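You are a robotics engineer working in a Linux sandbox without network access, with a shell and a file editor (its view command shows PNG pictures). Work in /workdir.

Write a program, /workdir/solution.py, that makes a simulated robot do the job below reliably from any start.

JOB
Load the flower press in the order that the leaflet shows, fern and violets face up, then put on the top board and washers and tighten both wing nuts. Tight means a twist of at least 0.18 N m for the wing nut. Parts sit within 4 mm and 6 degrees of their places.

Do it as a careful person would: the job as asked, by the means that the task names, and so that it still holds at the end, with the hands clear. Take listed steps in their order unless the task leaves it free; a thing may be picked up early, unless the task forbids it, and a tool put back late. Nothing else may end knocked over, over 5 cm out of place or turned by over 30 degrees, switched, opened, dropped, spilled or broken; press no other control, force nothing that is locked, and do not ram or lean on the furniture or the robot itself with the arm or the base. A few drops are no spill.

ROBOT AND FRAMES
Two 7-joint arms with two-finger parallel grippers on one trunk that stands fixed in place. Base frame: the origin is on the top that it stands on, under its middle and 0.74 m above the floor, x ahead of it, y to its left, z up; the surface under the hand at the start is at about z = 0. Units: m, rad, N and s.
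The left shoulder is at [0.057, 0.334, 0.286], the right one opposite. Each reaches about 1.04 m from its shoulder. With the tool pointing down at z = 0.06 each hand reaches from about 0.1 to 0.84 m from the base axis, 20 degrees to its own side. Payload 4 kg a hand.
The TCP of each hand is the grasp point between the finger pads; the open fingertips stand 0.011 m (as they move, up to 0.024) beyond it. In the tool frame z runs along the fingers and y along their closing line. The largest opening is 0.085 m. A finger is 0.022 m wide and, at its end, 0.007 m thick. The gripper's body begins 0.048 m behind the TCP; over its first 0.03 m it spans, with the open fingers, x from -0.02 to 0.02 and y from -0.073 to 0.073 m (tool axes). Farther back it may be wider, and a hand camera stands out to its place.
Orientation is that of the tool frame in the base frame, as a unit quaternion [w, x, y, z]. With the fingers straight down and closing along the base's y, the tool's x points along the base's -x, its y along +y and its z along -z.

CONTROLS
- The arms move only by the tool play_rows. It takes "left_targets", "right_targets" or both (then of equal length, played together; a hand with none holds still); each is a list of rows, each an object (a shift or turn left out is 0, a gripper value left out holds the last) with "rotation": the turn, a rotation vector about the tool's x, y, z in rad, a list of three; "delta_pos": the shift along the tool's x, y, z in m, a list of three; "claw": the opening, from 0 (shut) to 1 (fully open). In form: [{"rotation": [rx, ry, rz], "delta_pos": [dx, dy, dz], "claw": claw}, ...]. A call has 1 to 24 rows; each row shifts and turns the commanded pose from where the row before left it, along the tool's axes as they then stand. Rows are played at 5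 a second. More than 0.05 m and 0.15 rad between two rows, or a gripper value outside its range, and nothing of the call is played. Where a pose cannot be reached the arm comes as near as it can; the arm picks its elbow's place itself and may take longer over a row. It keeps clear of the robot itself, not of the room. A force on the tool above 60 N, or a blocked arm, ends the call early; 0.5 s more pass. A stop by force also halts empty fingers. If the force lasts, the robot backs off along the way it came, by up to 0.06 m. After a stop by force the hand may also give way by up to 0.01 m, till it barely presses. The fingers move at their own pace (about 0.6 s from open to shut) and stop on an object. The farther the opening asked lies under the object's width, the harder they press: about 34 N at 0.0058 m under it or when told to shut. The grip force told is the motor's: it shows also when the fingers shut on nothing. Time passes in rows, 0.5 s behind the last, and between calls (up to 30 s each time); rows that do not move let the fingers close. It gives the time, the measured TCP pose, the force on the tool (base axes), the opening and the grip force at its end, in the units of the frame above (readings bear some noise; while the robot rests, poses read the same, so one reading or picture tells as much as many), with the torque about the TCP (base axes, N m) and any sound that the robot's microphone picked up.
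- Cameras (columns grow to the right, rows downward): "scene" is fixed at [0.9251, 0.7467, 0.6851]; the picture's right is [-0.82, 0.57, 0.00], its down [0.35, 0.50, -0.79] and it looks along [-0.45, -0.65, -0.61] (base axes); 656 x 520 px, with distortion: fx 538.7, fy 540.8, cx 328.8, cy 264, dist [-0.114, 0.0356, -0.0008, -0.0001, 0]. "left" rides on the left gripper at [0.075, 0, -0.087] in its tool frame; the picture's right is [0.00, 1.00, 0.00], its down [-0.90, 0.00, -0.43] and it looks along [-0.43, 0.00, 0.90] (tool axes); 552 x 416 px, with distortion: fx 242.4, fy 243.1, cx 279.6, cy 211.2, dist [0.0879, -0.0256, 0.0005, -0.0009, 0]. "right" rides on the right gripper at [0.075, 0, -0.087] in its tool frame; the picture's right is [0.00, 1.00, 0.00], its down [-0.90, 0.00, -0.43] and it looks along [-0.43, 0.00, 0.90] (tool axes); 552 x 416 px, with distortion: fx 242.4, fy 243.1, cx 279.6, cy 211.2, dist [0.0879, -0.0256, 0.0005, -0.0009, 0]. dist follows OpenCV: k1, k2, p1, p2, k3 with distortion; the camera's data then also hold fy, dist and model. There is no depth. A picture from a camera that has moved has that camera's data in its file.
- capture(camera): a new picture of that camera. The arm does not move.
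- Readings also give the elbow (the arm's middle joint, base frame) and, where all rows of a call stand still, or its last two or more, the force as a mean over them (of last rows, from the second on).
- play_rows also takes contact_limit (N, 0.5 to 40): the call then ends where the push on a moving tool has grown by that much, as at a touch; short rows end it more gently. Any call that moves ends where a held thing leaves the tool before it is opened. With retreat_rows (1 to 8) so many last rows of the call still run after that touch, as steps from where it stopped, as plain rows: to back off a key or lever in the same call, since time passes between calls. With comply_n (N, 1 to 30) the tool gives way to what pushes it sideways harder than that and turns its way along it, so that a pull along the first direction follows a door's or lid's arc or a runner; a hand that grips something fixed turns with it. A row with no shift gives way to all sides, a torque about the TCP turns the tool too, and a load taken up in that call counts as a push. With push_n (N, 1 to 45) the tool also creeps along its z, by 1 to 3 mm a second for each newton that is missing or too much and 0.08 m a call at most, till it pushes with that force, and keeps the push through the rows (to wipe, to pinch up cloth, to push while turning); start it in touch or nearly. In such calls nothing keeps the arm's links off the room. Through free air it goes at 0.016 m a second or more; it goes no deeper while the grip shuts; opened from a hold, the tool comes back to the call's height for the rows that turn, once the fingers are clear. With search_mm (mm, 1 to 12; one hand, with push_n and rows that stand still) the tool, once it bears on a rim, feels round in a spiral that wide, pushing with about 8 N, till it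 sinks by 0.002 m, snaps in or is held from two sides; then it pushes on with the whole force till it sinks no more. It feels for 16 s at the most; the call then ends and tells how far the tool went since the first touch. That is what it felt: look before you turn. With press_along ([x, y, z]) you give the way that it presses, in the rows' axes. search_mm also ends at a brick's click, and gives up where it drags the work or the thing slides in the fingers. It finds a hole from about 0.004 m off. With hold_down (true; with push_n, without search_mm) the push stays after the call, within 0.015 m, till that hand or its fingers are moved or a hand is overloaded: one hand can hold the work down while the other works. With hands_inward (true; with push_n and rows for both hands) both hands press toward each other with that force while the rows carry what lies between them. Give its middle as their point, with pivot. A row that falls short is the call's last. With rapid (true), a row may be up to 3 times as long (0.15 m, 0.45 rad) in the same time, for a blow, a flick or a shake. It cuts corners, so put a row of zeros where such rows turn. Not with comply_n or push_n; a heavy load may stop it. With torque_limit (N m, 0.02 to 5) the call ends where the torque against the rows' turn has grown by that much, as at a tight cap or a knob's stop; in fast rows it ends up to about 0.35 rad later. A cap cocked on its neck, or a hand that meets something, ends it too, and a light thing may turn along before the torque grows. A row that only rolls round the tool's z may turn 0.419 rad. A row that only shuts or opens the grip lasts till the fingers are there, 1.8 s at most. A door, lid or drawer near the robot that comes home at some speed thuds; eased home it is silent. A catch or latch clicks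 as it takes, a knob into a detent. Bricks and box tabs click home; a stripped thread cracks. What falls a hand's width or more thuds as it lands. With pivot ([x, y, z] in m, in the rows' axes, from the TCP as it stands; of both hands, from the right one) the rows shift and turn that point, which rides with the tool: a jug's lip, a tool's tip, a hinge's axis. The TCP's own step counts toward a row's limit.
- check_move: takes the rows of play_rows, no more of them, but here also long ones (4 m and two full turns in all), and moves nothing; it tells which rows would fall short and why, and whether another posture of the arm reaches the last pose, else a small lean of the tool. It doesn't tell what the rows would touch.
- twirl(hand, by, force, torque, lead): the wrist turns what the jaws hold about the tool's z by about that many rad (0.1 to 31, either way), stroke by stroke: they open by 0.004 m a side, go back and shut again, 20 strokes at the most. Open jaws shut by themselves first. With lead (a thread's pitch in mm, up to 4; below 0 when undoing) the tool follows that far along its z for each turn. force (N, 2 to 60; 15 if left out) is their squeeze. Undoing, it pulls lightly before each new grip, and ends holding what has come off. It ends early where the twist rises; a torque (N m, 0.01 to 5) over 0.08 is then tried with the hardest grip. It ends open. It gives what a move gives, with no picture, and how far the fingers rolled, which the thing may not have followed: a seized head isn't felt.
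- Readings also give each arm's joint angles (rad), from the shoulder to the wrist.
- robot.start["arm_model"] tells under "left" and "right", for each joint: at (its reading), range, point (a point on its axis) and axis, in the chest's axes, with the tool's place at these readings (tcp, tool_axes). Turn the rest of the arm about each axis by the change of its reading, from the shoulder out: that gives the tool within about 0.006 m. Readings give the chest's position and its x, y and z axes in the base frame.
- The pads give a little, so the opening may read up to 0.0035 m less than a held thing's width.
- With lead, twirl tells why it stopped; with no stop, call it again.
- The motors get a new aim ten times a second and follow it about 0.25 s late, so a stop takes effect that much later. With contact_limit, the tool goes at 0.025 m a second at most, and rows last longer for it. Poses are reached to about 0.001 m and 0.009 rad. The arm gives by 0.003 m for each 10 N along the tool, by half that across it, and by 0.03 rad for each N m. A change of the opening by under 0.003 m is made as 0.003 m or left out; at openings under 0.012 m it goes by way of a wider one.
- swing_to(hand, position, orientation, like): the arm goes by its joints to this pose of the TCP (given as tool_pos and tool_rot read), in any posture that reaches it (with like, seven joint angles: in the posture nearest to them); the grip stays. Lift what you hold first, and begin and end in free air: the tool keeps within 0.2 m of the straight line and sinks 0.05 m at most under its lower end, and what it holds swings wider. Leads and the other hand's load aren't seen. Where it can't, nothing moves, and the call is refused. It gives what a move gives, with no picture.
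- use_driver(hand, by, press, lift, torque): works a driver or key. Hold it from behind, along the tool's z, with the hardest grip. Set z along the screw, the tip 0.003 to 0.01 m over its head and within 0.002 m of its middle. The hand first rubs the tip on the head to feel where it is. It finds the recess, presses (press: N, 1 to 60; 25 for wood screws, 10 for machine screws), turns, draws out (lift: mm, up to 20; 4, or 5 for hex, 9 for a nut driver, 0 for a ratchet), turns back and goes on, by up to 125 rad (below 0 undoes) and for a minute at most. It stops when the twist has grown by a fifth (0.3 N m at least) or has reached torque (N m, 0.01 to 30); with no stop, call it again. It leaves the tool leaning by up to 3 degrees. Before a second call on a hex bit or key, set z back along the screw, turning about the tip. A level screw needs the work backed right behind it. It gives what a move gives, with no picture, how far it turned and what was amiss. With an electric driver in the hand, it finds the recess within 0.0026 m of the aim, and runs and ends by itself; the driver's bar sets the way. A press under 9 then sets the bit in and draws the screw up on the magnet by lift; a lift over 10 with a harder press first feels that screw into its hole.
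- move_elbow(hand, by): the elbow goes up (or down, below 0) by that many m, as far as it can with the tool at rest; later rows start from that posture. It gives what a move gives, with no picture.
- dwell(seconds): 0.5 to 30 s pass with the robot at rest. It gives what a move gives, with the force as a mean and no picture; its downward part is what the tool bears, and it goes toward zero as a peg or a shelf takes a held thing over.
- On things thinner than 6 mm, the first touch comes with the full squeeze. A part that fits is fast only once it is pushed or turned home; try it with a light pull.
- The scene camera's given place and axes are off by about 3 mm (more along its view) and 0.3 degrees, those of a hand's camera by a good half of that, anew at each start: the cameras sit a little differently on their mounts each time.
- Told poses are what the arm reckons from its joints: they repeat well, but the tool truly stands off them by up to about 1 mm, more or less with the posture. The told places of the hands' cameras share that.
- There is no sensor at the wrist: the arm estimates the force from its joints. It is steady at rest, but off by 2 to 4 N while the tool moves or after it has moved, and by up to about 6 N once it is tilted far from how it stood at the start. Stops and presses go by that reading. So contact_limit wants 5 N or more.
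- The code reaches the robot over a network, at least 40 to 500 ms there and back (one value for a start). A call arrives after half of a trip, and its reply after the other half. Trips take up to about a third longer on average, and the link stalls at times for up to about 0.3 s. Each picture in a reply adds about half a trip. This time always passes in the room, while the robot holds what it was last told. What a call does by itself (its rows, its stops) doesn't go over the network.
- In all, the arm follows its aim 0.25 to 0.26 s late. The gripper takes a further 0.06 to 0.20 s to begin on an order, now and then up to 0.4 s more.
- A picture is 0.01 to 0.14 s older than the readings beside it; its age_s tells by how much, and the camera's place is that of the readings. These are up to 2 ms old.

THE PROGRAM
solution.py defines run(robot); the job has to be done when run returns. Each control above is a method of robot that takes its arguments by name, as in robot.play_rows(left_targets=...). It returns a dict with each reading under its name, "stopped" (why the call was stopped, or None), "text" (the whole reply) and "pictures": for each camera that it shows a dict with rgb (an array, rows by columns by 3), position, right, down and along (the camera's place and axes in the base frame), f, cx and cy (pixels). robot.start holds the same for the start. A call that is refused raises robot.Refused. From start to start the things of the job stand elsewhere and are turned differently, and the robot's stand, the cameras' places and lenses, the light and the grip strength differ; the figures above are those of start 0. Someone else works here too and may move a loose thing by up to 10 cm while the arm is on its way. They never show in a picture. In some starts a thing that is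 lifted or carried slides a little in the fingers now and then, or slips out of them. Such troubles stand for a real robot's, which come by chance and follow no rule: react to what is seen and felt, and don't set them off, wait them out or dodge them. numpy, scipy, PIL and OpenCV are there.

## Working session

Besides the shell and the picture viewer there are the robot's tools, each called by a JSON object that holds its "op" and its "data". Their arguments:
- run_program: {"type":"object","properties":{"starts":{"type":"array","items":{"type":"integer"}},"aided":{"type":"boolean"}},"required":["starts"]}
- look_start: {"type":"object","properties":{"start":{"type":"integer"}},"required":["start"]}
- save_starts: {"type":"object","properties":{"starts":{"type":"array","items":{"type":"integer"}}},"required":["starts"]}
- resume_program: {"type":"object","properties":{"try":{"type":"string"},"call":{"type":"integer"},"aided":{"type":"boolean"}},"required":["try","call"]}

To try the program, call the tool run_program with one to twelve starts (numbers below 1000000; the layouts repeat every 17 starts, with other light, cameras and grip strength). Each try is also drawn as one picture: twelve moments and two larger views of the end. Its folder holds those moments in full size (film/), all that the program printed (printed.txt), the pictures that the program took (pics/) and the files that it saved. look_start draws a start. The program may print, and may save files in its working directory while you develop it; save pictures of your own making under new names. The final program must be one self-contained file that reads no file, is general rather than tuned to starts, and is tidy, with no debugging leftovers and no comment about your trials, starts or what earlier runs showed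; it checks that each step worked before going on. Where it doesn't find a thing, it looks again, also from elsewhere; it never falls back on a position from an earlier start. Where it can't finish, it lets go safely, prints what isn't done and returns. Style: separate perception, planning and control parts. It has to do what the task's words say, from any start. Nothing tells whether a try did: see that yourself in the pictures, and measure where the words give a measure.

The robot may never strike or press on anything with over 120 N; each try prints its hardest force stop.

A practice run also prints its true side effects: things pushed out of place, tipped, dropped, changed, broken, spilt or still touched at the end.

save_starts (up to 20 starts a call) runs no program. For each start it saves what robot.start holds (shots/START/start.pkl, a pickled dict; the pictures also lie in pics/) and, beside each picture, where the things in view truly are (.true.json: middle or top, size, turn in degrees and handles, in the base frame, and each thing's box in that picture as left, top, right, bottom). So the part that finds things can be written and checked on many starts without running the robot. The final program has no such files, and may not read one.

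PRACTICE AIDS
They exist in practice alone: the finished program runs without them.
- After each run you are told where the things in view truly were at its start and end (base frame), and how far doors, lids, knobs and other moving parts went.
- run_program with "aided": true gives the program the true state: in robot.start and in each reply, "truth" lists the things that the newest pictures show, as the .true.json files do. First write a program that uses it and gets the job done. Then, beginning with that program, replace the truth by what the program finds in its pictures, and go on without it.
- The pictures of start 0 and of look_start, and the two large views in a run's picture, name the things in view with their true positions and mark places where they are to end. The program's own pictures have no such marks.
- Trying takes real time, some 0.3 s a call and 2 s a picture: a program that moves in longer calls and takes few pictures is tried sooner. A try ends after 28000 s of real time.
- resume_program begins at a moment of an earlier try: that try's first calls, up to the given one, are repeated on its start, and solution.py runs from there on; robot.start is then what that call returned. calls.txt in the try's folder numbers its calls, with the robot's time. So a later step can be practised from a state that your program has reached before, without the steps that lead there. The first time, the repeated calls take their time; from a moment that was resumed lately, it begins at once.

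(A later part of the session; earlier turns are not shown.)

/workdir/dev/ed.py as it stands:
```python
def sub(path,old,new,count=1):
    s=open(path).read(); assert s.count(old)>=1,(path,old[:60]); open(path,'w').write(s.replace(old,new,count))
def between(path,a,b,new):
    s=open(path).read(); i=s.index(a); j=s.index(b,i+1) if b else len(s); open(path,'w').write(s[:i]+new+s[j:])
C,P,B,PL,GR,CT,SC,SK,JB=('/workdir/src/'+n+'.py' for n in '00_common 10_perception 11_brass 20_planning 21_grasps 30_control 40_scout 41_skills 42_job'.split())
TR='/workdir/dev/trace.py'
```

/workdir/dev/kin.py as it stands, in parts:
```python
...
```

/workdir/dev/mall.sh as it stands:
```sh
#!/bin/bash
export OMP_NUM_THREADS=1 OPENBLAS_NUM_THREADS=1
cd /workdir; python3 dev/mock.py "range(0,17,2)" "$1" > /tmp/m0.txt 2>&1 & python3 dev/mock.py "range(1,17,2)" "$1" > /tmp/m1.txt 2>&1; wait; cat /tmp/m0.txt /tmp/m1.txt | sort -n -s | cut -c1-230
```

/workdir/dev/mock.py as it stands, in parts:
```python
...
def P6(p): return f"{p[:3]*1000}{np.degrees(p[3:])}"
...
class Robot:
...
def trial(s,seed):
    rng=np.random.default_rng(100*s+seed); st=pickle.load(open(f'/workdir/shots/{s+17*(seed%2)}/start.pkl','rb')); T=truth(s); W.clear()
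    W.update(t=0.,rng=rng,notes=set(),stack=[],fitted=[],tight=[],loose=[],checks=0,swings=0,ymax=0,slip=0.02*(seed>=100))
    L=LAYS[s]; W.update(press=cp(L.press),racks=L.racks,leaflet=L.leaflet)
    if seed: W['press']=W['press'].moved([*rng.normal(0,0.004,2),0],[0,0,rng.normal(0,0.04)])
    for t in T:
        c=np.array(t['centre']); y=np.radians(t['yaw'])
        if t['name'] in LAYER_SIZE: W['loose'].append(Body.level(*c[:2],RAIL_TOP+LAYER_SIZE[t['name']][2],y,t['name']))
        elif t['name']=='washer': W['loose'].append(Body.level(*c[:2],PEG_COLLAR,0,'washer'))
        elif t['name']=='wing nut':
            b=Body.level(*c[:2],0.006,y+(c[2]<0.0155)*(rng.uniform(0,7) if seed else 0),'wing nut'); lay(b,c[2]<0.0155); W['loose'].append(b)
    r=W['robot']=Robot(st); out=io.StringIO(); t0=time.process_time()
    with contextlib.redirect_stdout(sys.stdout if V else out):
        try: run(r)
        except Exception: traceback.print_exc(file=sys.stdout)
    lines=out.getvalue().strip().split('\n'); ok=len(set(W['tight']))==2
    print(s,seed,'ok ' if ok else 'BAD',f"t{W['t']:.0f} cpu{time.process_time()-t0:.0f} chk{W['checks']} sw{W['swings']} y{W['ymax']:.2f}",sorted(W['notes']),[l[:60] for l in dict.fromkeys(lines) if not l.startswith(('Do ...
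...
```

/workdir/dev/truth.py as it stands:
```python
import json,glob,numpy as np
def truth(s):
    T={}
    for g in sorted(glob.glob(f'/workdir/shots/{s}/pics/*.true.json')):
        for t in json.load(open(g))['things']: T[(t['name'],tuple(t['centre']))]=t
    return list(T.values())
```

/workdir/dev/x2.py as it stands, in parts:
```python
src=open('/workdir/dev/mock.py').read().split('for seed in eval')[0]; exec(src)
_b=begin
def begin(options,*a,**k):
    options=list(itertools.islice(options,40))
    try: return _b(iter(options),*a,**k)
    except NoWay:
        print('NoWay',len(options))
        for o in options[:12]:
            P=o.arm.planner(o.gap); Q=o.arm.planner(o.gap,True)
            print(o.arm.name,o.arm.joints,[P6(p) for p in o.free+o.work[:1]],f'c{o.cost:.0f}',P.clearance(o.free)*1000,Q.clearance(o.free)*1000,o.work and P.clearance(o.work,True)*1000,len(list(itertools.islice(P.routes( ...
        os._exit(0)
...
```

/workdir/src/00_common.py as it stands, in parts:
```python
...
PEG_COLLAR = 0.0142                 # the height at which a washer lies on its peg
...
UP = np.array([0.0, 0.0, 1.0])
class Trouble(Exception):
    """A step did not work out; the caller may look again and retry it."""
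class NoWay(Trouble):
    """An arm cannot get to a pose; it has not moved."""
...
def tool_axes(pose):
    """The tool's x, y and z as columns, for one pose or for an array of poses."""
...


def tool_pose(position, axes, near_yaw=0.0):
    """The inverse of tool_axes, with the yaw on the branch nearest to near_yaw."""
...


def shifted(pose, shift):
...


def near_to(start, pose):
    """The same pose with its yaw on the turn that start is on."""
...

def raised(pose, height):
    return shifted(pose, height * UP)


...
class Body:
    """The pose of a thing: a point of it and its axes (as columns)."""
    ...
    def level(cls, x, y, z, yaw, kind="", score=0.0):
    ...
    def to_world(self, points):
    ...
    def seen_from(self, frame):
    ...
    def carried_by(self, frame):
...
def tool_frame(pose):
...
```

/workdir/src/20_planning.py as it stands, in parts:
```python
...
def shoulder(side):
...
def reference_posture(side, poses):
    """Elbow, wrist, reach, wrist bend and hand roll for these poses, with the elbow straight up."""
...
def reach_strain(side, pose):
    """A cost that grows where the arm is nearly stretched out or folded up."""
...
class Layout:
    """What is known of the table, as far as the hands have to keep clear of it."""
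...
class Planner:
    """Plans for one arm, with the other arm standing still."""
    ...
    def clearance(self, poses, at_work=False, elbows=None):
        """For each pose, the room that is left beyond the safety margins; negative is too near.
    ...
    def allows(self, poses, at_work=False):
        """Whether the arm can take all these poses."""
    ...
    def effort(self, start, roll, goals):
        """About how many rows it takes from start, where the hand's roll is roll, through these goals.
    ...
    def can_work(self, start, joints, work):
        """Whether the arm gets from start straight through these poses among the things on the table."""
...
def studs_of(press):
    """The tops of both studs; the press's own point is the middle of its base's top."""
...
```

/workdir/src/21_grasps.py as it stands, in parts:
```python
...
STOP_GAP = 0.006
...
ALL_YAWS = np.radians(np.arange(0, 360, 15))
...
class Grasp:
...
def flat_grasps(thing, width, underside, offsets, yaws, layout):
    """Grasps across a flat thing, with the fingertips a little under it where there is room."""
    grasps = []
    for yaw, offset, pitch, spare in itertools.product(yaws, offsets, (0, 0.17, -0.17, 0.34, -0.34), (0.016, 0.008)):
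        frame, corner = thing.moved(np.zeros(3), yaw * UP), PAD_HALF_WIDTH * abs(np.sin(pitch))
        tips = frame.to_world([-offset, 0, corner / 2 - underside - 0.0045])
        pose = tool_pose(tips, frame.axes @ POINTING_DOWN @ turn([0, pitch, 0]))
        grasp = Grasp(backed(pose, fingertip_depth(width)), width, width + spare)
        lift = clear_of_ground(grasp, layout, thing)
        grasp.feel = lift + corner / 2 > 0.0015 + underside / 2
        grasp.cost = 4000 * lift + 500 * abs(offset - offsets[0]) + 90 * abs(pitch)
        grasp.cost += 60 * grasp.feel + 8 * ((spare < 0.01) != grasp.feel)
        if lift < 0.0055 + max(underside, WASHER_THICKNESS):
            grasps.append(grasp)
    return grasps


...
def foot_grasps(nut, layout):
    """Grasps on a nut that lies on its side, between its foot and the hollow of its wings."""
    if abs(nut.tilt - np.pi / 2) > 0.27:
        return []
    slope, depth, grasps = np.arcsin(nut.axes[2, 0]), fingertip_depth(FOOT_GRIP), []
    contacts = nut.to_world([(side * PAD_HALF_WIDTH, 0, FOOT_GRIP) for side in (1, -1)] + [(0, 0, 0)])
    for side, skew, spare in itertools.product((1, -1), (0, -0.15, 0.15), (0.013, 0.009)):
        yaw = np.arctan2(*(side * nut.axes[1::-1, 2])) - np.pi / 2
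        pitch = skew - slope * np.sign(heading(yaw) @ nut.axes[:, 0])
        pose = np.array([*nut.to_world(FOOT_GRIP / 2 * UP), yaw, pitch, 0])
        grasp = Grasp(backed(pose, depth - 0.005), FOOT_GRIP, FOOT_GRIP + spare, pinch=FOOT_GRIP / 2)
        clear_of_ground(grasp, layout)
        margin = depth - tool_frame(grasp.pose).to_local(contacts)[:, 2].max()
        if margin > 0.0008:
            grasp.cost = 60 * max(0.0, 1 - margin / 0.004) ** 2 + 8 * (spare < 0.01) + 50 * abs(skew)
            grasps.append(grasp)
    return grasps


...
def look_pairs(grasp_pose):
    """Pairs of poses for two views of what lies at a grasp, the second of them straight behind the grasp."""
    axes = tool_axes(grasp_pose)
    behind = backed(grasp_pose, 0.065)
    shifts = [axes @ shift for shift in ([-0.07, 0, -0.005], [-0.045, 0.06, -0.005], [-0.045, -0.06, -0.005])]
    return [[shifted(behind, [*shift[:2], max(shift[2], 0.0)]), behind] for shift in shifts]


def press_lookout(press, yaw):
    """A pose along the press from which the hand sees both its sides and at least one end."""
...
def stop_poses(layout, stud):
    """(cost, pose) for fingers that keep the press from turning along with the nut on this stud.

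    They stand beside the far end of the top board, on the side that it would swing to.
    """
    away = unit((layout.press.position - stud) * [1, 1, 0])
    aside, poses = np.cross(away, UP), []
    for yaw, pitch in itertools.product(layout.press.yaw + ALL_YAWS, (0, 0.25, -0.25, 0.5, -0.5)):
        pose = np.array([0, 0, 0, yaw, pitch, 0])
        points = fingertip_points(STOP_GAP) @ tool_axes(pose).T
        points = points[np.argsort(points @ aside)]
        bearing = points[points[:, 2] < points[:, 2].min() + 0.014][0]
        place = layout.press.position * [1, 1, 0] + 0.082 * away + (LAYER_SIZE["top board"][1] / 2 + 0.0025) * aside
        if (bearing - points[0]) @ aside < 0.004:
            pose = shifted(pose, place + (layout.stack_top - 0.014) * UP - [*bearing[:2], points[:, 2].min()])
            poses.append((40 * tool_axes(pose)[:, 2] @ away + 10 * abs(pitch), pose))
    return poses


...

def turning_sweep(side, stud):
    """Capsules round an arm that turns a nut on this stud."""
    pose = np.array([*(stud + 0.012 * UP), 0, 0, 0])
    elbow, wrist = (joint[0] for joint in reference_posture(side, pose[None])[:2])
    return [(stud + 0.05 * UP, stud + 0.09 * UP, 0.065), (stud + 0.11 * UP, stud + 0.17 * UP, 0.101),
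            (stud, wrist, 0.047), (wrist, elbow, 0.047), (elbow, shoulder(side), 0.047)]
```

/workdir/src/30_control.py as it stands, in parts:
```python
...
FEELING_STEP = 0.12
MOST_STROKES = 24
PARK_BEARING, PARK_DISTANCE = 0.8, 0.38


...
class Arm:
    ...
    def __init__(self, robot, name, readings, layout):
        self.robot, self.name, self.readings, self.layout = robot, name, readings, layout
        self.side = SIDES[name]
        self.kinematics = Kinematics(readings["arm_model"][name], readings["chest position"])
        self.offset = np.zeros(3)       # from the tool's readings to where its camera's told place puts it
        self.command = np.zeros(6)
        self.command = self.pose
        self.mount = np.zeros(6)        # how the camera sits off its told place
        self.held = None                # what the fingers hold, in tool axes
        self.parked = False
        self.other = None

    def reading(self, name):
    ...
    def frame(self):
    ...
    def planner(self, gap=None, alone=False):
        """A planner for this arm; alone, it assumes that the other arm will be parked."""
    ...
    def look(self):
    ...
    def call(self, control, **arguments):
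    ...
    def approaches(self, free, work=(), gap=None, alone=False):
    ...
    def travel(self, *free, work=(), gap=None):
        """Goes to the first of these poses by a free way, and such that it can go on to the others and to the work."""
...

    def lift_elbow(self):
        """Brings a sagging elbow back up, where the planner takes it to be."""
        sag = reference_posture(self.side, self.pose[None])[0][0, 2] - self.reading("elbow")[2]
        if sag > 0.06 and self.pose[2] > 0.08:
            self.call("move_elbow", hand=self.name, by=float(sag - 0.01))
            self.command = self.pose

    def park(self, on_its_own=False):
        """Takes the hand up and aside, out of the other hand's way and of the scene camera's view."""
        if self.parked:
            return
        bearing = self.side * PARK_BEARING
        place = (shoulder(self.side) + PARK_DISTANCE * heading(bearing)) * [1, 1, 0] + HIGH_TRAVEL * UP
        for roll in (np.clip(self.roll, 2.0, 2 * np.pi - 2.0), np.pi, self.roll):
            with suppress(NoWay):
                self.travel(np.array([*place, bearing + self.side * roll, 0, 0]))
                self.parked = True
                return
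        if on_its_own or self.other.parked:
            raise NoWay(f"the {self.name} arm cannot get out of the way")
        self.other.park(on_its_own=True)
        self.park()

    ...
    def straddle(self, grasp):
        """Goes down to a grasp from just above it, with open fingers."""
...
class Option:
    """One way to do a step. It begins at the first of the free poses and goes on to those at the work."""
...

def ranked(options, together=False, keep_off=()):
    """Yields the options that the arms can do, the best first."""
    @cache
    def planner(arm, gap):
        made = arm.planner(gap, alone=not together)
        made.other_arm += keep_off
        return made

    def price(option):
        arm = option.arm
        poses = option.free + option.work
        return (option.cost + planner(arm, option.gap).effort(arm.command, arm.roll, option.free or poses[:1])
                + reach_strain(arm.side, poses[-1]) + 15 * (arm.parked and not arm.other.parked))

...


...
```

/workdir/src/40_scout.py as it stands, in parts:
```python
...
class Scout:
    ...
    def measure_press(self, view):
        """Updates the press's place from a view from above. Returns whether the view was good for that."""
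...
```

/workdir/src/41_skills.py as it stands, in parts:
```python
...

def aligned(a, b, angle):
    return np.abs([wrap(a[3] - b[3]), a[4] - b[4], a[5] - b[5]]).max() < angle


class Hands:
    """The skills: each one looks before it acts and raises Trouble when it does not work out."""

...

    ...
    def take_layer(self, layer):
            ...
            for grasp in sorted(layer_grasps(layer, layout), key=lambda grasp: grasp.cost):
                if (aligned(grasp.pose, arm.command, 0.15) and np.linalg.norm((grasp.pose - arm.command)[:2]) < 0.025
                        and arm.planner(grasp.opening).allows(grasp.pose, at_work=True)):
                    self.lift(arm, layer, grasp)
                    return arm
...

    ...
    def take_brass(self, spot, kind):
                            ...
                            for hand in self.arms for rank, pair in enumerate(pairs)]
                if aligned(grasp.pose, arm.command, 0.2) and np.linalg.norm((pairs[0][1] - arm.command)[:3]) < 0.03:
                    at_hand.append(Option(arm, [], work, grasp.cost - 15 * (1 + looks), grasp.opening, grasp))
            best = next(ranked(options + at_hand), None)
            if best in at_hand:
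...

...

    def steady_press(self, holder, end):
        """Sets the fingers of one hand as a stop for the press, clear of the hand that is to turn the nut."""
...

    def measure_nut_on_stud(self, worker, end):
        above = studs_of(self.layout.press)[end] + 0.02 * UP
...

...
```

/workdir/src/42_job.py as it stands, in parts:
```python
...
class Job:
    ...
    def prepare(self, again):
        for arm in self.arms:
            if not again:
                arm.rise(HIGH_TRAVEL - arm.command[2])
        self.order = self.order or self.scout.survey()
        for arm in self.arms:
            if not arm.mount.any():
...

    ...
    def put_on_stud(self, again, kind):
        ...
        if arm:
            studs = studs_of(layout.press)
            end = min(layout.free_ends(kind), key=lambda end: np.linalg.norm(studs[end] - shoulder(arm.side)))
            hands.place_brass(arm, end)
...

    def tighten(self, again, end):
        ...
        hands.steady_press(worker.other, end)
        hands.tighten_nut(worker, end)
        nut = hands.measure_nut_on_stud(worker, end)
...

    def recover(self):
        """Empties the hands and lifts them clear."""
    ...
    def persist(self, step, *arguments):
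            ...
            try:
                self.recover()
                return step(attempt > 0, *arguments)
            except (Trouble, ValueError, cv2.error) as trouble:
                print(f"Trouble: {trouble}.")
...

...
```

```bash
cd /workdir; export OMP_NUM_THREADS=1 OPENBLAS_NUM_THREADS=1; (timeout 100 python3 -u dev/x2.py 12 0 > /tmp/a.txt; timeout 100 python3 -u dev/x2.py 16 0 -v >> /tmp/a.txt) & timeout 280 python3 -u dev/x2.py 2 0 -v > /tmp/b.txt; wait; head -9 /tmp/a.txt | cut -c1-260; grep -A18 -m1 "top board.*let go\|let go.*top board" /tmp/a.txt | cut -c1-200;  tail -16 /tmp/b.txt | cut -c1-260
```

```text
  18.1 begin begin left [500.81  60.25 150.  ][42.  0.  0.] c-30 [ 0.14  0.75 -0.72  1.47  0.53  1.11  1.45]
  34.2 begin begin right [445.  10. 115.][-48.   0.   0.] c-30 [ 0.49  0.72 -0.39  1.53  0.31  0.95  1.33]
  44.6 begin begin right [220.49 -79.51 115.5 ][-135.    0.   -0.] c6 [ 1.    0.3   0.01  2.26 -0.    0.58 -0.21]
  52.2 shut right <vent card [212. -88.  17.] y45.0 t0.0 s0.00> [220.47 -79.54  30.51][-135.   -0.   -0.] [ 1.    0.55  0.    2.34 -0.01  0.25 -0.2 ]
  55.5 begin begin right [389.19 -40.25 150.  ][-138.    0.    0.] c0 [ 0.76  0.48  0.05  1.78 -0.03  0.89  0.04]
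  66.0 let go right <vent card [445.   10.   28.5] y132.0 t0.0 s0.00> [436.98  18.89  42.  ][-48.   0.  -0.]
  78.4 begin begin left [581.  183.  115.5][-131.    0.   -0.] c0 [ 0.44  0.74  0.29  1.44 -0.23  1.   -0.95]
  86.0 shut left <fern blotter [581. 183.  16.] y49.0 t0.0 s0.00> [580.98 183.01  30.5 ][229.   0.   0.] [ 0.42  0.86  0.25  1.5  -0.27  0.81 -0.92]
  89.9 begin begin left [389.19 -40.25 150.  ][-138.    0.    0.] c0 [ 1.01  0.6   0.26  1.58 -0.18  0.99 -1.42]
 273.0 let go left <top board [445.   10.   49.3] y-48.0 t0.0 s0.00> [453.02   1.09  52.89][132.   0.   0.]
 279.5 begin begin left [677.3  186.89 254.59][120.    11.46   0.  ] c2 [ 0.02  0.76 -0.31  0.96  0.07  1.31  0.8 ]
 284.0 begin begin left [ 271.49 -244.86  254.59][150.    11.46   0.  ] c2 [ 1.22  0.67 -0.14  1.1   0.24  1.25 -0.86]
 288.5 begin begin left [635.   222.38 100.  ][240.   0.   0.] c0 [ 0.28  0.84  0.2   1.26 -0.17  1.05 -1.11]
 297.7 shut left <washer [670.  283.   14.2] y0.0 t0.0 s0.00> [669.98 283.    33.83][240.   0.   0.] [ 0.16  0.99  0.18  1.18 -0.18  0.99 -1.  ]
 303.0 begin begin left [445.  10. 115.][132.   0.   0.] c0 [ 0.51  0.67 -0.29  1.59  0.22  0.91 -0.04]
 310.3 let go left <washer [396.8  63.5  53.7] y132.0 t0.0 s0.00> [396.82  63.51  73.33][132.  -0.  -0.]
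 317.0 begin begin left [ 266.   -237.38   99.5 ][60.  0.  0.] c0 [ 0.97  0.96 -0.57  1.15  0.5   1.16  0.57]
 325.1 begin begin left [664.13 336.89  92.  ][240.   0.   0.] c0 [ 0.07  0.89  0.18  1.18 -0.16  1.09 -0.93]
 335.1 begin begin left [396.82 104.2  287.39][270.    11.46   0.  ] c2 [ 0.61  0.35 -0.13  1.52  0.19  1.42 -2.35]
 338.4 begin begin left [235.24  20.35 287.39][210.    11.46   0.  ] c2 [ 0.86  0.19 -0.44  1.76  0.29  1.28 -1.9 ]
 341.7 begin begin left [435.61 295.07 288.83][240.    25.21   0.  ] c3 [ 0.4   0.14 -0.05  1.87  0.49  1.15 -1.71]
 345.2 begin begin left [671.21   0.   288.83][180.    25.21   0.  ] c3 [ 0.46  0.72 -0.32  0.99  0.53  1.14 -0.81]
 354.1 begin begin left [179.65 355.24 287.39][300.    11.46   0.  ] c2 [-1.41  0.68 -2.39  2.2   0.43  1.68  3.04]
 356.7    elbow left 0.05507489206714545 [-1.42  0.67 -2.39  2.2   0.43  1.68  3.05]
 367.3 begin begin right [ 435.61 -344.93  288.83][240.    25.21   0.  ] c3 [-0.35  0.12  0.06  1.89 -0.5   1.12  1.67]
 374.3 begin begin left [675.07 334.39 288.83][150.    25.21   0.  ] c3 [-0.65  0.69 -0.97  1.32  0.44  0.99  0.28]
 379.6 begin begin left [ 214.39 -295.07  288.83][60.   25.21  0.  ] c3 [ 0.7   0.87 -1.15  1.1   0.58  1.19  0.48]
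 382.2    elbow left 0.054508605379349546 [ 0.92  0.68 -0.49  1.11 -0.02  1.1   0.83]
 368.4    elbow right 0.050217820196113656 [ 1.35  0.73 -0.43  1.73  0.44  0.47  3.05]
 373.3 begin begin right [ 90.93 184.52  83.06][330.    20.05   0.  ] c14 [ 1.28  0.7  -0.04  1.72 -0.5   0.69  1.69]
 375.7 !! begin begin
NoWay 40
left [-0.32  0.17  0.61  1.52 -0.1   1.48 -1.02] ['[ 20.95 231.33 124.23][ 14. -40.   0.]', '[-27.96 219.13  75.41][ 14. -40.   0.]', '[ 12.58 229.24  25.61][ 14. -40.   0.]'] c96 [-32.08  -7.9 ] [ 5.73 47.17] [-17.72 -29.87] 0
left [-0.32  0.17  0.61  1.52 -0.1   1.48 -1.02] ['[-12.15 284.91 108.16][ 14. -40.   0.]', '[-27.96 219.13  75.41][ 14. -40.   0.]', '[ 12.58 229.24  25.61][ 14. -40.   0.]'] c98 [-8.29 -7.9 ] [ 3.1  47.17] [-17.72 -29.87] 0
left [-0.32  0.17  0.61  1.52 -0.1   1.48 -1.02] ['[ 16.89 168.48 108.16][ 14. -40.   0.]', '[-27.96 219.13  75.41][ 14. -40.   0.]', '[ 12.58 229.24  25.61][ 14. -40.   0.]'] c100 [-15.05  -7.9 ] [48.37 47.17] [-17.72 -29.87] 0
left [-0.32  0.17  0.61  1.52 -0.1   1.48 -1.02] ['[ 19.84 231.05 124.23][ 14. -40.   0.]', '[-29.07 218.86  75.41][ 14. -40.   0.]', '[ 11.47 228.96  25.61][ 14. -40.   0.]'] c102 [-31.52  -6.79] [ 6.55 48.19] [-17.16 -28.89] 0
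left [-0.32  0.17  0.61  1.52 -0.1   1.48 -1.02] ['[-13.26 284.64 108.16][ 14. -40.   0.]', '[-29.07 218.86  75.41][ 14. -40.   0.]', '[ 11.47 228.96  25.61][ 14. -40.   0.]'] c104 [-7.54 -6.79] [ 4.24 48.19] [-17.16 -28.89] 0
left [-0.32  0.17  0.61  1.52 -0.1   1.48 -1.02] ['[ 15.77 168.2  108.16][ 14. -40.   0.]', '[-29.07 218.86  75.41][ 14. -40.   0.]', '[ 11.47 228.96  25.61][ 14. -40.   0.]'] c106 [-14.98  -6.79] [47.95 48.19] [-17.16 -28.89] 0
left [-0.32  0.17  0.61  1.52 -0.1   1.48 -1.02] ['[ 22.07 231.61 124.23][ 14. -40.   0.]', '[-26.84 219.41  75.41][ 14. -40.   0.]', '[ 13.7  229.52  25.61][ 14. -40.   0.]'] c111 [-32.59  -9.  ] [ 4.91 46.14] [-18.23 -30.81] 0
left [-0.32  0.17  0.61  1.52 -0.1   1.48 -1.02] ['[-11.03 285.19 108.16][ 14. -40.   0.]', '[-26.84 219.41  75.41][ 14. -40.   0.]', '[ 13.7  229.52  25.61][ 14. -40.   0.]'] c113 [-9.02 -9.  ] [ 1.95 46.14] [-18.23 -30.81] 0
left [-0.32  0.17  0.61  1.52 -0.1   1.48 -1.02] ['[-83.11 205.38  75.41][-166.   40.    0.]', '[-27.96 219.13  75.41][-166.   40.    0.]', '[ 12.58 229.24  25.61][-166.   40.    0.]'] c96 [ 34.98 -20.17] [53.66 47.17] [-17.72 -29.87] 0
left [-0.32  0.17  0.61  1.52 -0.1   1.48 -1.02] ['[-50.01 151.8   75.41][-166.   40.    0.]', '[-27.96 219.13  75.41][-166.   40.    0.]', '[ 12.58 229.24  25.61][-166.   40.    0.]'] c98 [ 30.76 -20.17] [31.62 47.17] [-17.72 -29.87] 0
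left [-0.32  0.17  0.61  1.52 -0.1   1.48 -1.02] ['[ 18.72 230.77 124.23][ 14. -40.   0.]', '[-30.19 218.58  75.41][ 14. -40.   0.]', '[ 10.35 228.69  25.61][ 14. -40.   0.]'] c117 [-30.92  -5.67] [ 7.39 49.22] [-16.58 -27.9 ] 0
left [-0.32  0.17  0.61  1.52 -0.1   1.48 -1.02] ['[ 18.   168.76 108.16][ 14. -40.   0.]', '[-26.84 219.41  75.41][ 14. -40.   0.]', '[ 13.7  229.52  25.61][ 14. -40.   0.]'] c115 [-15.07  -9.  ] [48.81 46.14] [-18.23 -30.81] 0
```

{"op": "look_start", "data": {"start": 2}}

```text
time_s: 0.0
left_tool_pos: [0.4661, 0.2795, 0.3073]
left_tool_rot: [0.0, 0.0, 1.0, 0.0]
left_wrist_force: [0.0, 0.0, 0.0]
left_wrist_torque: [0.0, 0.0, 0.0]
left_finger_gap: 0.0853
left_finger_force: 0.1
left_joint angles: [-0.637, 0.476, -1.168, 1.541, 0.442, 1.417, 2.585]
left_elbow: [0.2048, 0.449, 0.662]
right_tool_pos: [0.4372, -0.1426, 0.2562]
right_tool_rot: [0.0, -0.001, 1.0, 0.0]
right_wrist_force: [0.0, 0.0, 0.0]
right_wrist_torque: [0.0, 0.0, 0.0]
right_finger_gap: 0.0853
right_finger_force: 0.0
right_joint angles: [0.007, 0.386, -0.634, 1.632, 0.241, 1.203, 2.449]
right_elbow: [0.2149, -0.335, 0.677]
chest position: [0.0001, -0.0001, 0.2857]
chest axes: [[1.0, 0.0004, 0.0], [-0.0004, 1.0, 0.0], [0.0, 0.0, 1.0]]
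pictures: runs/030_start2/pics/000_scene.png, runs/030_start2/pics/000_right.png, runs/030_start2/pics/000_left.png
```

```bash
cd /workdir; ls -d runs/*start2 runs/*start19 runs/*start36 2>/dev/null; python3 - <<'E'
exec(open('/workdir/dev/env.py').read())
for s in (2,19):
    print(s,[t for t in truth(s) if t['name'] in ('wing nut',)])
E
```

```text
runs/010_start2
runs/015_start2
runs/016_start2
runs/030_start2
2 [{'name': 'wing nut', 'centre': [0.703, -0.243, 0.007], 'size': [0.036, 0.014, 0.019], 'yaw': -84.0, 'tilt': 90, 'foot_top_z': [-0.005, 0.018], 'box': [247, 419, 265, 438]}, {'name': 'wing nut', 'centre': [0.026, 0.235, 0.007], 'size': [0.036, 0.014, 0.019], 'yaw': -76.0, 'tilt': 90, 'foot_top_z': [0.0, 0.014], 'box': [286, 128, 297, 136]}]
19 [{'name': 'wing nut', 'centre': [0.702, -0.243, 0.007], 'size': [0.036, 0.014, 0.019], 'yaw': -84.0, 'tilt': 90, 'foot_top_z': [-0.005, 0.018], 'box': [232, 419, 253, 438]}, {'name': 'wing nut', 'centre': [0.026, 0.235, 0.007], 'size': [0.036, 0.014, 0.019], 'yaw': -76.0, 'tilt': 90, 'foot_top_z': [0.0, 0.014], 'box': [290, 118, 302, 126]}]
```

View /workdir/runs/030_start2/pics/000_scene.png

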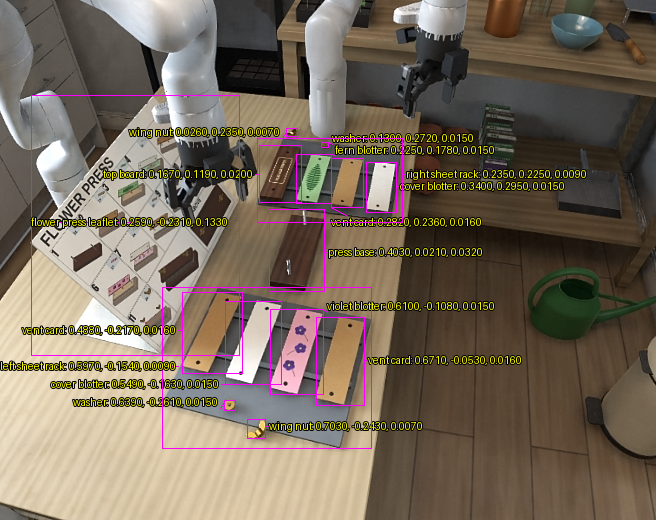

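```bash
cd /workdir; export OMP_NUM_THREADS=1 OPENBLAS_NUM_THREADS=1; python3 - <<'E'
exec(open('/workdir/dev/ed.py').read())
sub(GR,"itertools.product((1, -1), (0, -0.15, 0.15), (0.013, 0.009))","itertools.product((1, -1), (0, -0.15, 0.15, -0.21, 0.21), (0.013, 0.009))")
sub(GR,'''    shifts = [axes @ shift for shift in ([-0.07, 0, -0.005], [-0.045, 0.06, -0.005], [-0.045, -0.06, -0.005])]
''','''    shifts = [axes @ [x, y, -0.005] for x, y in ((-0.07, 0), (-0.045, 0.06), (-0.045, -0.06), (0.01, 0.07), (0.01, -0.07))]
''')
between(CT,'def begin(',None,'''def feasible(options, together=False):
    """Yields those of these options that the arm has a way to. It does not try again near where it has failed."""
    failed = []
    for option in options:
        arm, ends = option.arm, np.array(option.free + option.work)[[0, -1]]
        if any(other is arm and all(map(alike, ends, poses)) for other, poses in failed):
            continue
        if (next(arm.approaches(option.free, option.work, option.gap, not (together or arm.other.parked)), None)
                if option.free else arm.planner(option.gap).can_work(arm.command, arm.joints, option.work)):
            yield option
        failed.append((arm, ends))
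        if len(failed) > MOST_OPTIONS:
            return


def begin(options, together=False):
    """Takes an arm to the beginning of the first of these options that it can get to, and returns that one.

    The other arm is parked first, unless the two are to work together.
    """
    for option in feasible(options, together):
        with suppress(NoWay):
            if not together:
                option.arm.other.park()
            option.arm.travel(*option.free, work=option.work, gap=option.gap)
            return option
    raise NoWay("no arm can get there")
''')
sub(CT,"MOST_STROKES = 24\n","MOST_STROKES = 24\nMOST_OPTIONS = 30\n")
sub(C,'''def raised(pose''','''def alike(a, b, distance=0.015, angle=0.1):
    return np.linalg.norm(a[:3] - b[:3]) < distance and np.abs(near_to(a, b) - a)[3:].max() < angle


def raised(pose''')
between(SK,'def aligned','class Hands','')
sub(SK,'''                if (aligned(grasp.pose, arm.command, 0.15) and np.linalg.norm((grasp.pose - arm.command)[:2]) < 0.025
                        and arm.planner(grasp.opening).allows(grasp.pose, at_work=True)):
''','''                if (alike(raised(grasp.pose, 0.085), arm.command, 0.025, 0.12)
                        and arm.planner(grasp.opening).allows(grasp.pose, at_work=True)):
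''')
sub(SK,"if aligned(grasp.pose, arm.command, 0.2) and np.linalg.norm((pairs[0][1] - arm.command)[:3]) < 0.03:","if alike(pairs[0][1], arm.command, 0.03, 0.2):")
sub(SK,"best = next(ranked(options + at_hand), None)","best = next(feasible(ranked(options + at_hand)), None)")
E
(timeout 100 python3 -u dev/x2.py 12 0 > /tmp/a.txt; timeout 100 python3 -u dev/x2.py 16 0 -v > /tmp/c.txt) & timeout 200 python3 -u dev/mock.py [2] [0] -v > /tmp/b.txt; wait; head -9 /tmp/a.txt | cut -c1-260;  tail -26 /tmp/b.txt | cut -c1-200; python3 - <<'E'
exec(open('/workdir/dev/env.py').read())
for s in (16,12):
    print(s,[(t['name'],t.get('centre'),t.get('yaw')) for t in truth(s) if t['name'] in ('washer','wing nut') or 'rack' in t['name']])
E
```

```text
 400.1 begin hand_over right [ 402.89 -177.91  110.18][-173.99   -6.15   44.49] c16 [ 0.18  0.71  0.48  2.05 -1.06  1.25  1.12]
 404.8 begin hand_over left [400.   -99.79 158.77][-90.   -45.84   0.  ] c0 [ 0.31  0.61 -0.33  1.99 -1.36  0.49 -0.89]
 411.8 shut left <wing nut [  5.  227.3   7. ] y-76.0 t90.0 s0.00> [ 399.98 -149.98  109.97][270.   -45.83   0.  ] [ 0.38  0.77 -0.39  1.92 -1.57  0.37 -0.69]
 423.4 begin carry_to_press left [403.  21. 115.][135.   0.   0.] c0 [ 0.59  0.6  -0.22  1.73  0.16  0.83 -0.09]
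 430.5 let go left <wing nut [352.1  71.9  55. ] y-135.0 t0.0 s0.00> [352.1   71.89  83.4 ][135.     0.01   0.  ]
 441.9 begin take_brass right [ 661.96 -291.61   98.  ][225.   0.   0.] c0 [ 0.33  0.93  0.58  1.19 -0.5   1.16  1.04]
 446.8 begin take_brass right [ 718.77 -311.73  102.2 ][-84.  -0.   0.] c0 [ 0.17  1.04  0.41  0.86 -0.36  1.3   1.82]
 456.0 shut right <wing nut [ 703. -243.   13.] y-84.0 t90.0 s0.00> [ 711.44 -242.12   32.2 ][-84.  -0.   0.] [ 0.28  1.11  0.4   0.94 -0.39  1.16  1.74]
 466.3 begin hand_over right [400.   -27.65 109.91][ -0.    -0.   -44.16] c16 [ 0.99  0.94  1.15  2.2  -1.63  1.57 -2.05]
 470.2 begin hand_over left [400.    50.21 158.77][-90.   -45.84   0.  ] c0 [ 0.15  0.5  -0.02  2.17 -1.28  0.82 -0.65]
 477.0 shut left <wing nut [ 703. -243.   13.] y-84.0 t90.0 s0.00> [400.  -0. 110.][270.   -45.84   0.  ] [ 0.24  0.65 -0.09  2.16 -1.52  0.7  -0.48]
 482.2    elbow right 0.0783882659782318 [ 0.53  0.52  0.56  2.19 -1.31  1.1  -2.15]
 490.8 begin carry_to_press left [403.  21. 115.][135.   0.   0.] c10 [ 0.66  0.59 -0.1   1.73  0.08  0.83 -0.02]
 497.9 let go left <wing nut [453.9 -29.9  55. ] y-135.0 t0.0 s0.00> [453.91 -29.91  83.4 ][135.  -0.  -0.]
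 503.2 begin steady_press left [403.  21. 115.][135.   0.   0.] c-9 [ 0.66  0.59 -0.1   1.73  0.08  0.83 -0.02]
 517.8 begin measure_nut_on_stud right [418.91 -90.53 154.  ][240.   0.   0.] c0 [ 0.68  0.46  0.13  1.8  -0.07  0.89  0.53]
 521.5 begin tighten_nut right [453.91 -29.91 118.46][233.58   0.     0.  ] c4 [ 0.74  0.64  0.15  1.61 -0.11  0.9   0.38]
 628.1 tight right
 633.8 begin measure_nut_on_stud right [393.29   5.09 154.  ][150.   0.   0.] c0 [ 1.18  0.59  0.62  1.67 -0.39  1.01 -0.96]
 649.9 begin steady_press right [403.  21. 115.][135.   0.   0.] c-14 [ 1.19  0.69  0.63  1.65 -0.48  0.96 -1.17]
 661.7 begin measure_nut_on_stud left [317.09 132.53 154.  ][120.   0.   0.] c0 [ 0.58  0.26 -0.09  2.12  0.03  0.76  0.36]
 667.2 begin tighten_nut left [352.09  71.91 118.46][45.57  0.    0.  ] c4 [ 0.42  0.49 -0.41  1.96  0.28  0.74  1.35]
 773.0 tight left
 777.9 begin measure_nut_on_stud left [412.71 106.91 154.  ][30.  0.  0.] c0 [ 0.18  0.5  -0.54  1.82  0.32  0.9   1.75]
Done: the press is loaded and both wing nuts are tight.
2 0 ok  t790 cpu24 chk71 sw0 y0.57 ['feel', 'sweep'] ['']
16 [('washer', [0.67, 0.283, 0.015], 49.0), ('wing nut', [0.231, -0.298, 0.016], 135.0), ('wing nut', [0.691, 0.4, 0.007], -107.0), ('right sheet rack', [0.629, 0.176, 0.009], 49.0), ('left sheet rack', [0.28, -0.194, 0.009], 45.0)]
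12 [('washer', [0.462, -0.339, 0.015], 85.0), ('washer', [0.482, 0.369, 0.015], 93.0), ('wing nut', [0.51, -0.358, 0.013], -25.0), ('wing nut', [0.562, 0.374, 0.016], -177.0), ('left sheet rack', [0.511, -0.235, 0.009], 85.0), ('right sheet rack', [0.528, 0.264, 0.009], 93.0)]
```

```bash
cd /workdir; export OMP_NUM_THREADS=1 OPENBLAS_NUM_THREADS=1; python3 - <<'E'
exec(open('/workdir/dev/ed.py').read())
M='/workdir/dev/mock.py'
sub(M,"    r=W['robot']=Robot(st)","    if s==16 and sum(t.kind=='washer' for t in W['loose'])<2: W['loose'].append(Body.level(0.165,-0.235,PEG_COLLAR,0,'washer'))\n    r=W['robot']=Robot(st)")
E
timeout 100 python3 -u dev/x2.py 12 0 -v > /tmp/a.txt; grep -A5 -B6 NoWay /tmp/a.txt | cut -c1-260;  grep -B6 -A8 -m1 sweep_free /tmp/b.txt | cut -c1-200
```

```text
 419.7 begin begin left [565.66 304.1  104.4 ][-87.   0.   0.] c0 [ 0.57  0.83  0.91  1.61 -0.72  1.08 -1.08]
 428.9 shut left <wing nut [562. 374.   6.] y-177.0 t0.0 s0.00> [561.98 374.01  34.4 ][273.   0.   0.] [ 0.39  0.93  0.82  1.66 -0.82  0.93 -0.87]
 433.8 begin begin left [486. -13. 115.][-177.    0.    0.] c10 [ 0.98  0.78  0.54  1.42 -0.43  1.05 -0.4 ]
 440.9 let go left <wing nut [557.9  -9.2  55. ] y93.0 t0.0 s0.00> [557.91  -9.23  83.4 ][183.   0.   0.]
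 446.2 begin begin left [486. -13. 115.][183.   0.   0.] c-7 [ 0.98  0.78  0.55  1.42 -0.43  1.06 -0.4 ]
 452.3 !! begin begin
NoWay 0
 310.9 let go right <washer [453.9 -29.9  64.5] y-45.0 t0.0 s0.00> [448.22 -24.22  75.62][-45.   -19.48   0.  ]
 318.6 begin take_brass right [ 578.38 -296.    100.  ][210.   0.   0.] c0 [ 0.14  0.71  0.13  1.54 -0.11  0.9   0.55]
 327.8 shut right <washer [ 639.  -261.    14.2] y0.0 t0.0 s0.00> [ 638.98 -261.     33.83][-150.   -0.   -0.] [ 0.18  0.93  0.12  1.32 -0.12  0.91  0.49]
 332.3 begin carry_to_press right [403.  21. 115.][135.   0.   0.] c0 [ 1.1   0.66  0.49  1.64 -0.37  0.93 -1.26]
 339.6 let go right <washer [352.1  71.9  53.7] y135.0 t0.0 s0.00> [352.08  71.92  73.33][-225.    0.   -0.]
 346.3 begin take_brass right [-21.1  207.55 103.19][135.   -20.05   0.  ] c16 [ 1.74  0.64  0.24  1.77 -0.72  0.62 -1.78]
 359.2 begin sweep_free right [ 29.48 235.54  82.13][110.   -17.19   0.  ] c28 [ 1.03  0.92 -0.93  1.69  1.02  0.72  2.68]
 368.4    elbow right 0.050217820196113656 [ 1.35  0.73 -0.43  1.73  0.44  0.47  3.05]
 373.3 begin take_brass right [ 90.93 184.52  83.06][330.    20.05   0.  ] c14 [ 1.28  0.7  -0.04  1.72 -0.5   0.69  1.69]
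 380.4 begin take_brass right [ 86.74 223.8   94.29][-256.     -8.59    0.  ] c21 [ 1.15  0.79 -0.59  1.56  0.53  0.79  3.04]
 389.6 shut right <wing nut [  5.  227.3   7. ] y-76.0 t90.0 s0.00> [ 13.89 226.59  26.57][104.    -8.59  -0.  ] [ 1.35  0.89 -0.49  1.6   0.6   0.64  2.84]
 400.1 begin hand_over right [ 402.89 -177.91  110.18][-173.99   -6.15   44.49] c16 [ 0.18  0.71  0.48  2.05 -1.06  1.25  1.12]
 404.8 begin hand_over left [400.   -99.79 158.77][-90.   -45.84   0.  ] c0 [ 0.31  0.61 -0.33  1.99 -1.36  0.49 -0.89]
 411.8 shut left <wing nut [  5.  227.3   7. ] y-76.0 t90.0 s0.00> [ 399.98 -149.98  109.97][270.   -45.83   0.  ] [ 0.38  0.77 -0.39  1.92 -1.57  0.37 -0.69]
 423.4 begin carry_to_press left [403.  21. 115.][135.   0.   0.] c0 [ 0.59  0.6  -0.22  1.73  0.16  0.83 -0.09]
```

```bash
cd /workdir; export OMP_NUM_THREADS=1 OPENBLAS_NUM_THREADS=1; python3 - <<'E'
exec(open('/workdir/dev/ed.py').read())
sub(GR,"tips = frame.to_world([-offset, 0, corner / 2 - underside - 0.0045])","tips = frame.to_world([-offset, 0, corner / 3 - underside - 0.0045])")
sub(GR,"grasp.feel = lift + corner / 2 > 0.0015 + underside / 2","grasp.feel = lift + corner / 3 > 0.002 + underside / 2")
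E
cat > dev/x3.py <<'E'
src=open('/workdir/dev/mock.py').read().split('for seed in eval')[0]; exec(src)
import os
_m=Hands.measure_nut_on_stud
def m(s,w,end):
    above = studs_of(s.layout.press)[end] + 0.02 * UP; P=w.planner(0.06); Q=w.planner(0.06,True)
    print('holder',w.other.name,P6(w.other.pose),w.other.reading('elbow'),w.other.joints,'stud',above)
    for yaw in ALL_YAWS[::2]:
        pr=look_pairs(np.array([*above,yaw,0,0])); print(np.degrees(yaw).round(),P.clearance([pr[0][1]]+[p[0] for p in pr])*1000,Q.clearance([pr[0][1]]+[p[0] for p in pr])*1000)
    os._exit(0)
Hands.measure_nut_on_stud=m
trial(int(sys.argv[1]),int(sys.argv[2]))
E
python3 -u dev/x3.py 12 0 -v | tail -13
```

```text
holder left [566.15 -52.89  60.24][198.   -14.32   0.  ] [0.36 0.08 0.45] [ 0.72  1.17  0.54  0.76 -0.66  1.5  -0.63] stud [ 0.41 -0.02  0.08]
0.0 [ -37.29  -59.87 -101.04    3.43  -92.47   31.32] [55.12 79.29 68.75 68.75 61.87 61.87]
30.0 [-37.29 -88.92 -97.33 -32.39 -68.83  14.77] [55.12 77.14 68.75 68.75 61.87 61.87]
60.0 [ -37.29 -105.01  -83.92  -68.99  -35.78  -15.21] [55.12 79.32 68.75 64.17 58.91 61.87]
90.0 [-37.29 -96.25 -54.17 -96.11  -1.6  -50.7 ] [55.12 83.95 60.01 68.75 49.7  61.87]
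120.0 [-37.29 -76.26 -17.22 -99.19  23.52 -82.44] [55.12 84.23 49.74 68.75 61.87 61.87]
150.0 [ -37.29  -44.98   15.63  -93.79   33.05 -102.58] [55.12 72.59 63.42 68.75 61.87 61.87]
180.0 [-37.29 -10.56  34.65 -71.44  24.38 -99.23] [55.12 77.56 68.75 68.75 61.87 61.87]
210.0 [-37.29  17.47  35.13 -37.77  -0.26 -83.35] [55.12 72.2  68.75 66.93 61.87 61.87]
240.0 [-37.29  31.54  16.88  -0.74 -34.35 -54.23] [55.12 82.79 68.75 50.19 61.87 61.87]
270.0 [-37.29  27.82 -15.28  26.41 -68.93 -19.45] [55.12 84.23 68.75 57.29 61.87 50.3 ]
300.0 [-37.29   7.23 -52.79  37.3  -95.17  11.49] [55.12 79.75 62.93 68.75 61.87 56.32]
330.0 [ -37.29  -24.82  -85.55   28.92 -102.83   30.09] [55.12 78.06 68.75 68.75 61.87 61.87]
```

```bash
cd /workdir; export OMP_NUM_THREADS=1 OPENBLAS_NUM_THREADS=1; python3 - <<'E'
exec(open('/workdir/dev/ed.py').read())
between(GR,'def turning_sweep',None,'''def turning_sweep(side, stud):
    """Capsules round an arm that looks at the nut on this stud and turns it."""
    poses = np.array([[*(stud + height * UP), 0, 0, 0] for height in (0.012, 0.085)])
    capsules = [(stud + 0.05 * UP, stud + 0.09 * UP, 0.065), (stud + 0.11 * UP, stud + 0.17 * UP, 0.101)]
    for elbow, wrist in zip(*reference_posture(side, poses)[:2]):
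        capsules += [(stud, wrist, 0.047), (wrist, elbow, 0.047), (elbow, shoulder(side), 0.047)]
    return capsules
''')
sub(GR,'''    """(cost, pose) for fingers that keep''','''    """Poses for fingers that keep''')
sub(GR,'''            pose = shifted(pose, place + (layout.stack_top - 0.014) * UP - [*bearing[:2], points[:, 2].min()])
            poses.append((40 * tool_axes(pose)[:, 2] @ away + 10 * abs(pitch), pose))
''','''            poses.append(shifted(pose, place + (layout.stack_top - 0.014) * UP - [*bearing[:2], points[:, 2].min()]))
''')
between(SK,'    def steady_press','    def measure_nut_on_stud','''    def stop_options(self, holder, end):
        press, stud = self.layout.press, studs_of(self.layout.press)[end]
        poses = stop_poses(self.layout, stud)
        planner = Planner(holder.side, holder.kinematics, Layout(), turning_sweep(holder.other.side, stud), STOP_GAP)
        return [Option(holder, [press_lookout(press, press.yaw + turned), raised(pose, 0.06)], [pose],
                       20 * abs(pose[4]) + 1500 * max(0.0, 0.04 - room), STOP_GAP)
                for pose, room in zip(poses, planner.clearance(poses, at_work=True)) if room > 0 for turned in (0, np.pi)]

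    def steady_press(self, end):
        """Sets one hand's fingers as a stop for the press, clear of the nut at this end. Returns that arm."""
        layout = self.layout
        for _ in range(3):
            press, option = layout.press, begin(ranked([option for arm in self.arms for option in self.stop_options(arm, end)]))
            holder = option.arm
            if self.scout.measure_press(holder.look()):
                stop = tool_frame(option.work[0]).seen_from(press).carried_by(layout.press)
                pose = tool_pose(stop.position, stop.axes)
                holder.travel(raised(pose, 0.06), work=[pose])
                holder.lift_elbow()
                holder.straddle(Grasp(pose, STOP_GAP, STOP_GAP))
                return holder
        raise Trouble("the press does not stay in its place")

''')
between(JB,"        studs = studs_of(layout.press)\n        worker","        hands.tighten_nut","        worker = hands.steady_press(end).other\n")
between(CT,'def ranked(','def feasible','''def ranked(options, together=False):
    """Yields the options whose poses the arms can take, the best first.

    Each new attempt at a step favours other arms and yaws than the one before.
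    """
    @cache
    def planner(arm, gap):
        return arm.planner(gap, alone=not together)

    def price(option):
        arm = option.arm
        poses = option.free + option.work
        variety = 8 * min(arm.attempt, 3) * np.cos(poses[-1][3] + arm.side + 2.4 * arm.attempt)
        return (option.cost + variety + planner(arm, option.gap).effort(arm.command, arm.roll, option.free or poses[:1])
                + reach_strain(arm.side, poses[-1]) + 15 * (arm.parked and not arm.other.parked))

    for option in sorted(options, key=price):
        checks = planner(option.arm, option.gap)
        if all(checks.allows(np.array(poses), poses is option.work) for poses in (option.free, option.work) if poses):
            yield option


''')
sub(CT,"        self.other = None\n","        self.attempt = 0                # how often the present step has failed\n        self.other = None\n")
sub(JB,'''            try:
                self.recover()
                return step''','''            for arm in self.arms:
                arm.attempt = attempt
            try:
                self.recover()
                return step''')
between(CT,'    def lift_elbow','    def park(','''    def lift_elbow(self):
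        """Brings an elbow that has swung aside back up."""
        sag = reference_posture(self.side, self.pose[None])[0][0] - self.reading("elbow")
        if np.linalg.norm(sag) > 0.08 and sag[2] > 0.01 and self.pose[2] > 0.08:
            self.call("move_elbow", hand=self.name, by=float(sag[2]))
            self.command = self.pose

''')
E
python3 dev/lint.py; dev/mall.sh [0]
```

```text
undefined set()
unused set()
unknown attrs set()
long lines 19
0 0 ok  t740 cpu15 chk66 sw0 y0.61 [] []
1 0 ok  t737 cpu14 chk66 sw0 y0.58 [] []
2 0 ok  t804 cpu28 chk72 sw0 y0.50 ['NoWay:sweep_free', 'sweep'] []
3 0 ok  t748 cpu15 chk68 sw0 y0.61 [] []
4 0 ok  t760 cpu15 chk68 sw0 y0.61 [] []
5 0 ok  t710 cpu12 chk62 sw0 y0.51 [] []
6 0 ok  t742 cpu15 chk65 sw0 y0.51 [] []
7 0 ok  t737 cpu14 chk64 sw0 y0.57 [] []
8 0 ok  t748 cpu15 chk66 sw0 y0.52 [] []
9 0 ok  t805 cpu20 chk74 sw0 y0.57 ['sweep'] []
10 0 ok  t782 cpu17 chk69 sw0 y0.50 [] []
11 0 ok  t779 cpu17 chk69 sw0 y0.53 [] []
12 0 ok  t744 cpu16 chk69 sw0 y0.59 [] []
13 0 ok  t745 cpu14 chk65 sw0 y0.51 [] []
14 0 ok  t751 cpu15 chk66 sw0 y0.54 [] []
15 0 ok  t728 cpu13 chk65 sw0 y0.56 [] []
16 0 ok  t738 cpu14 chk65 sw0 y0.51 [] []
```

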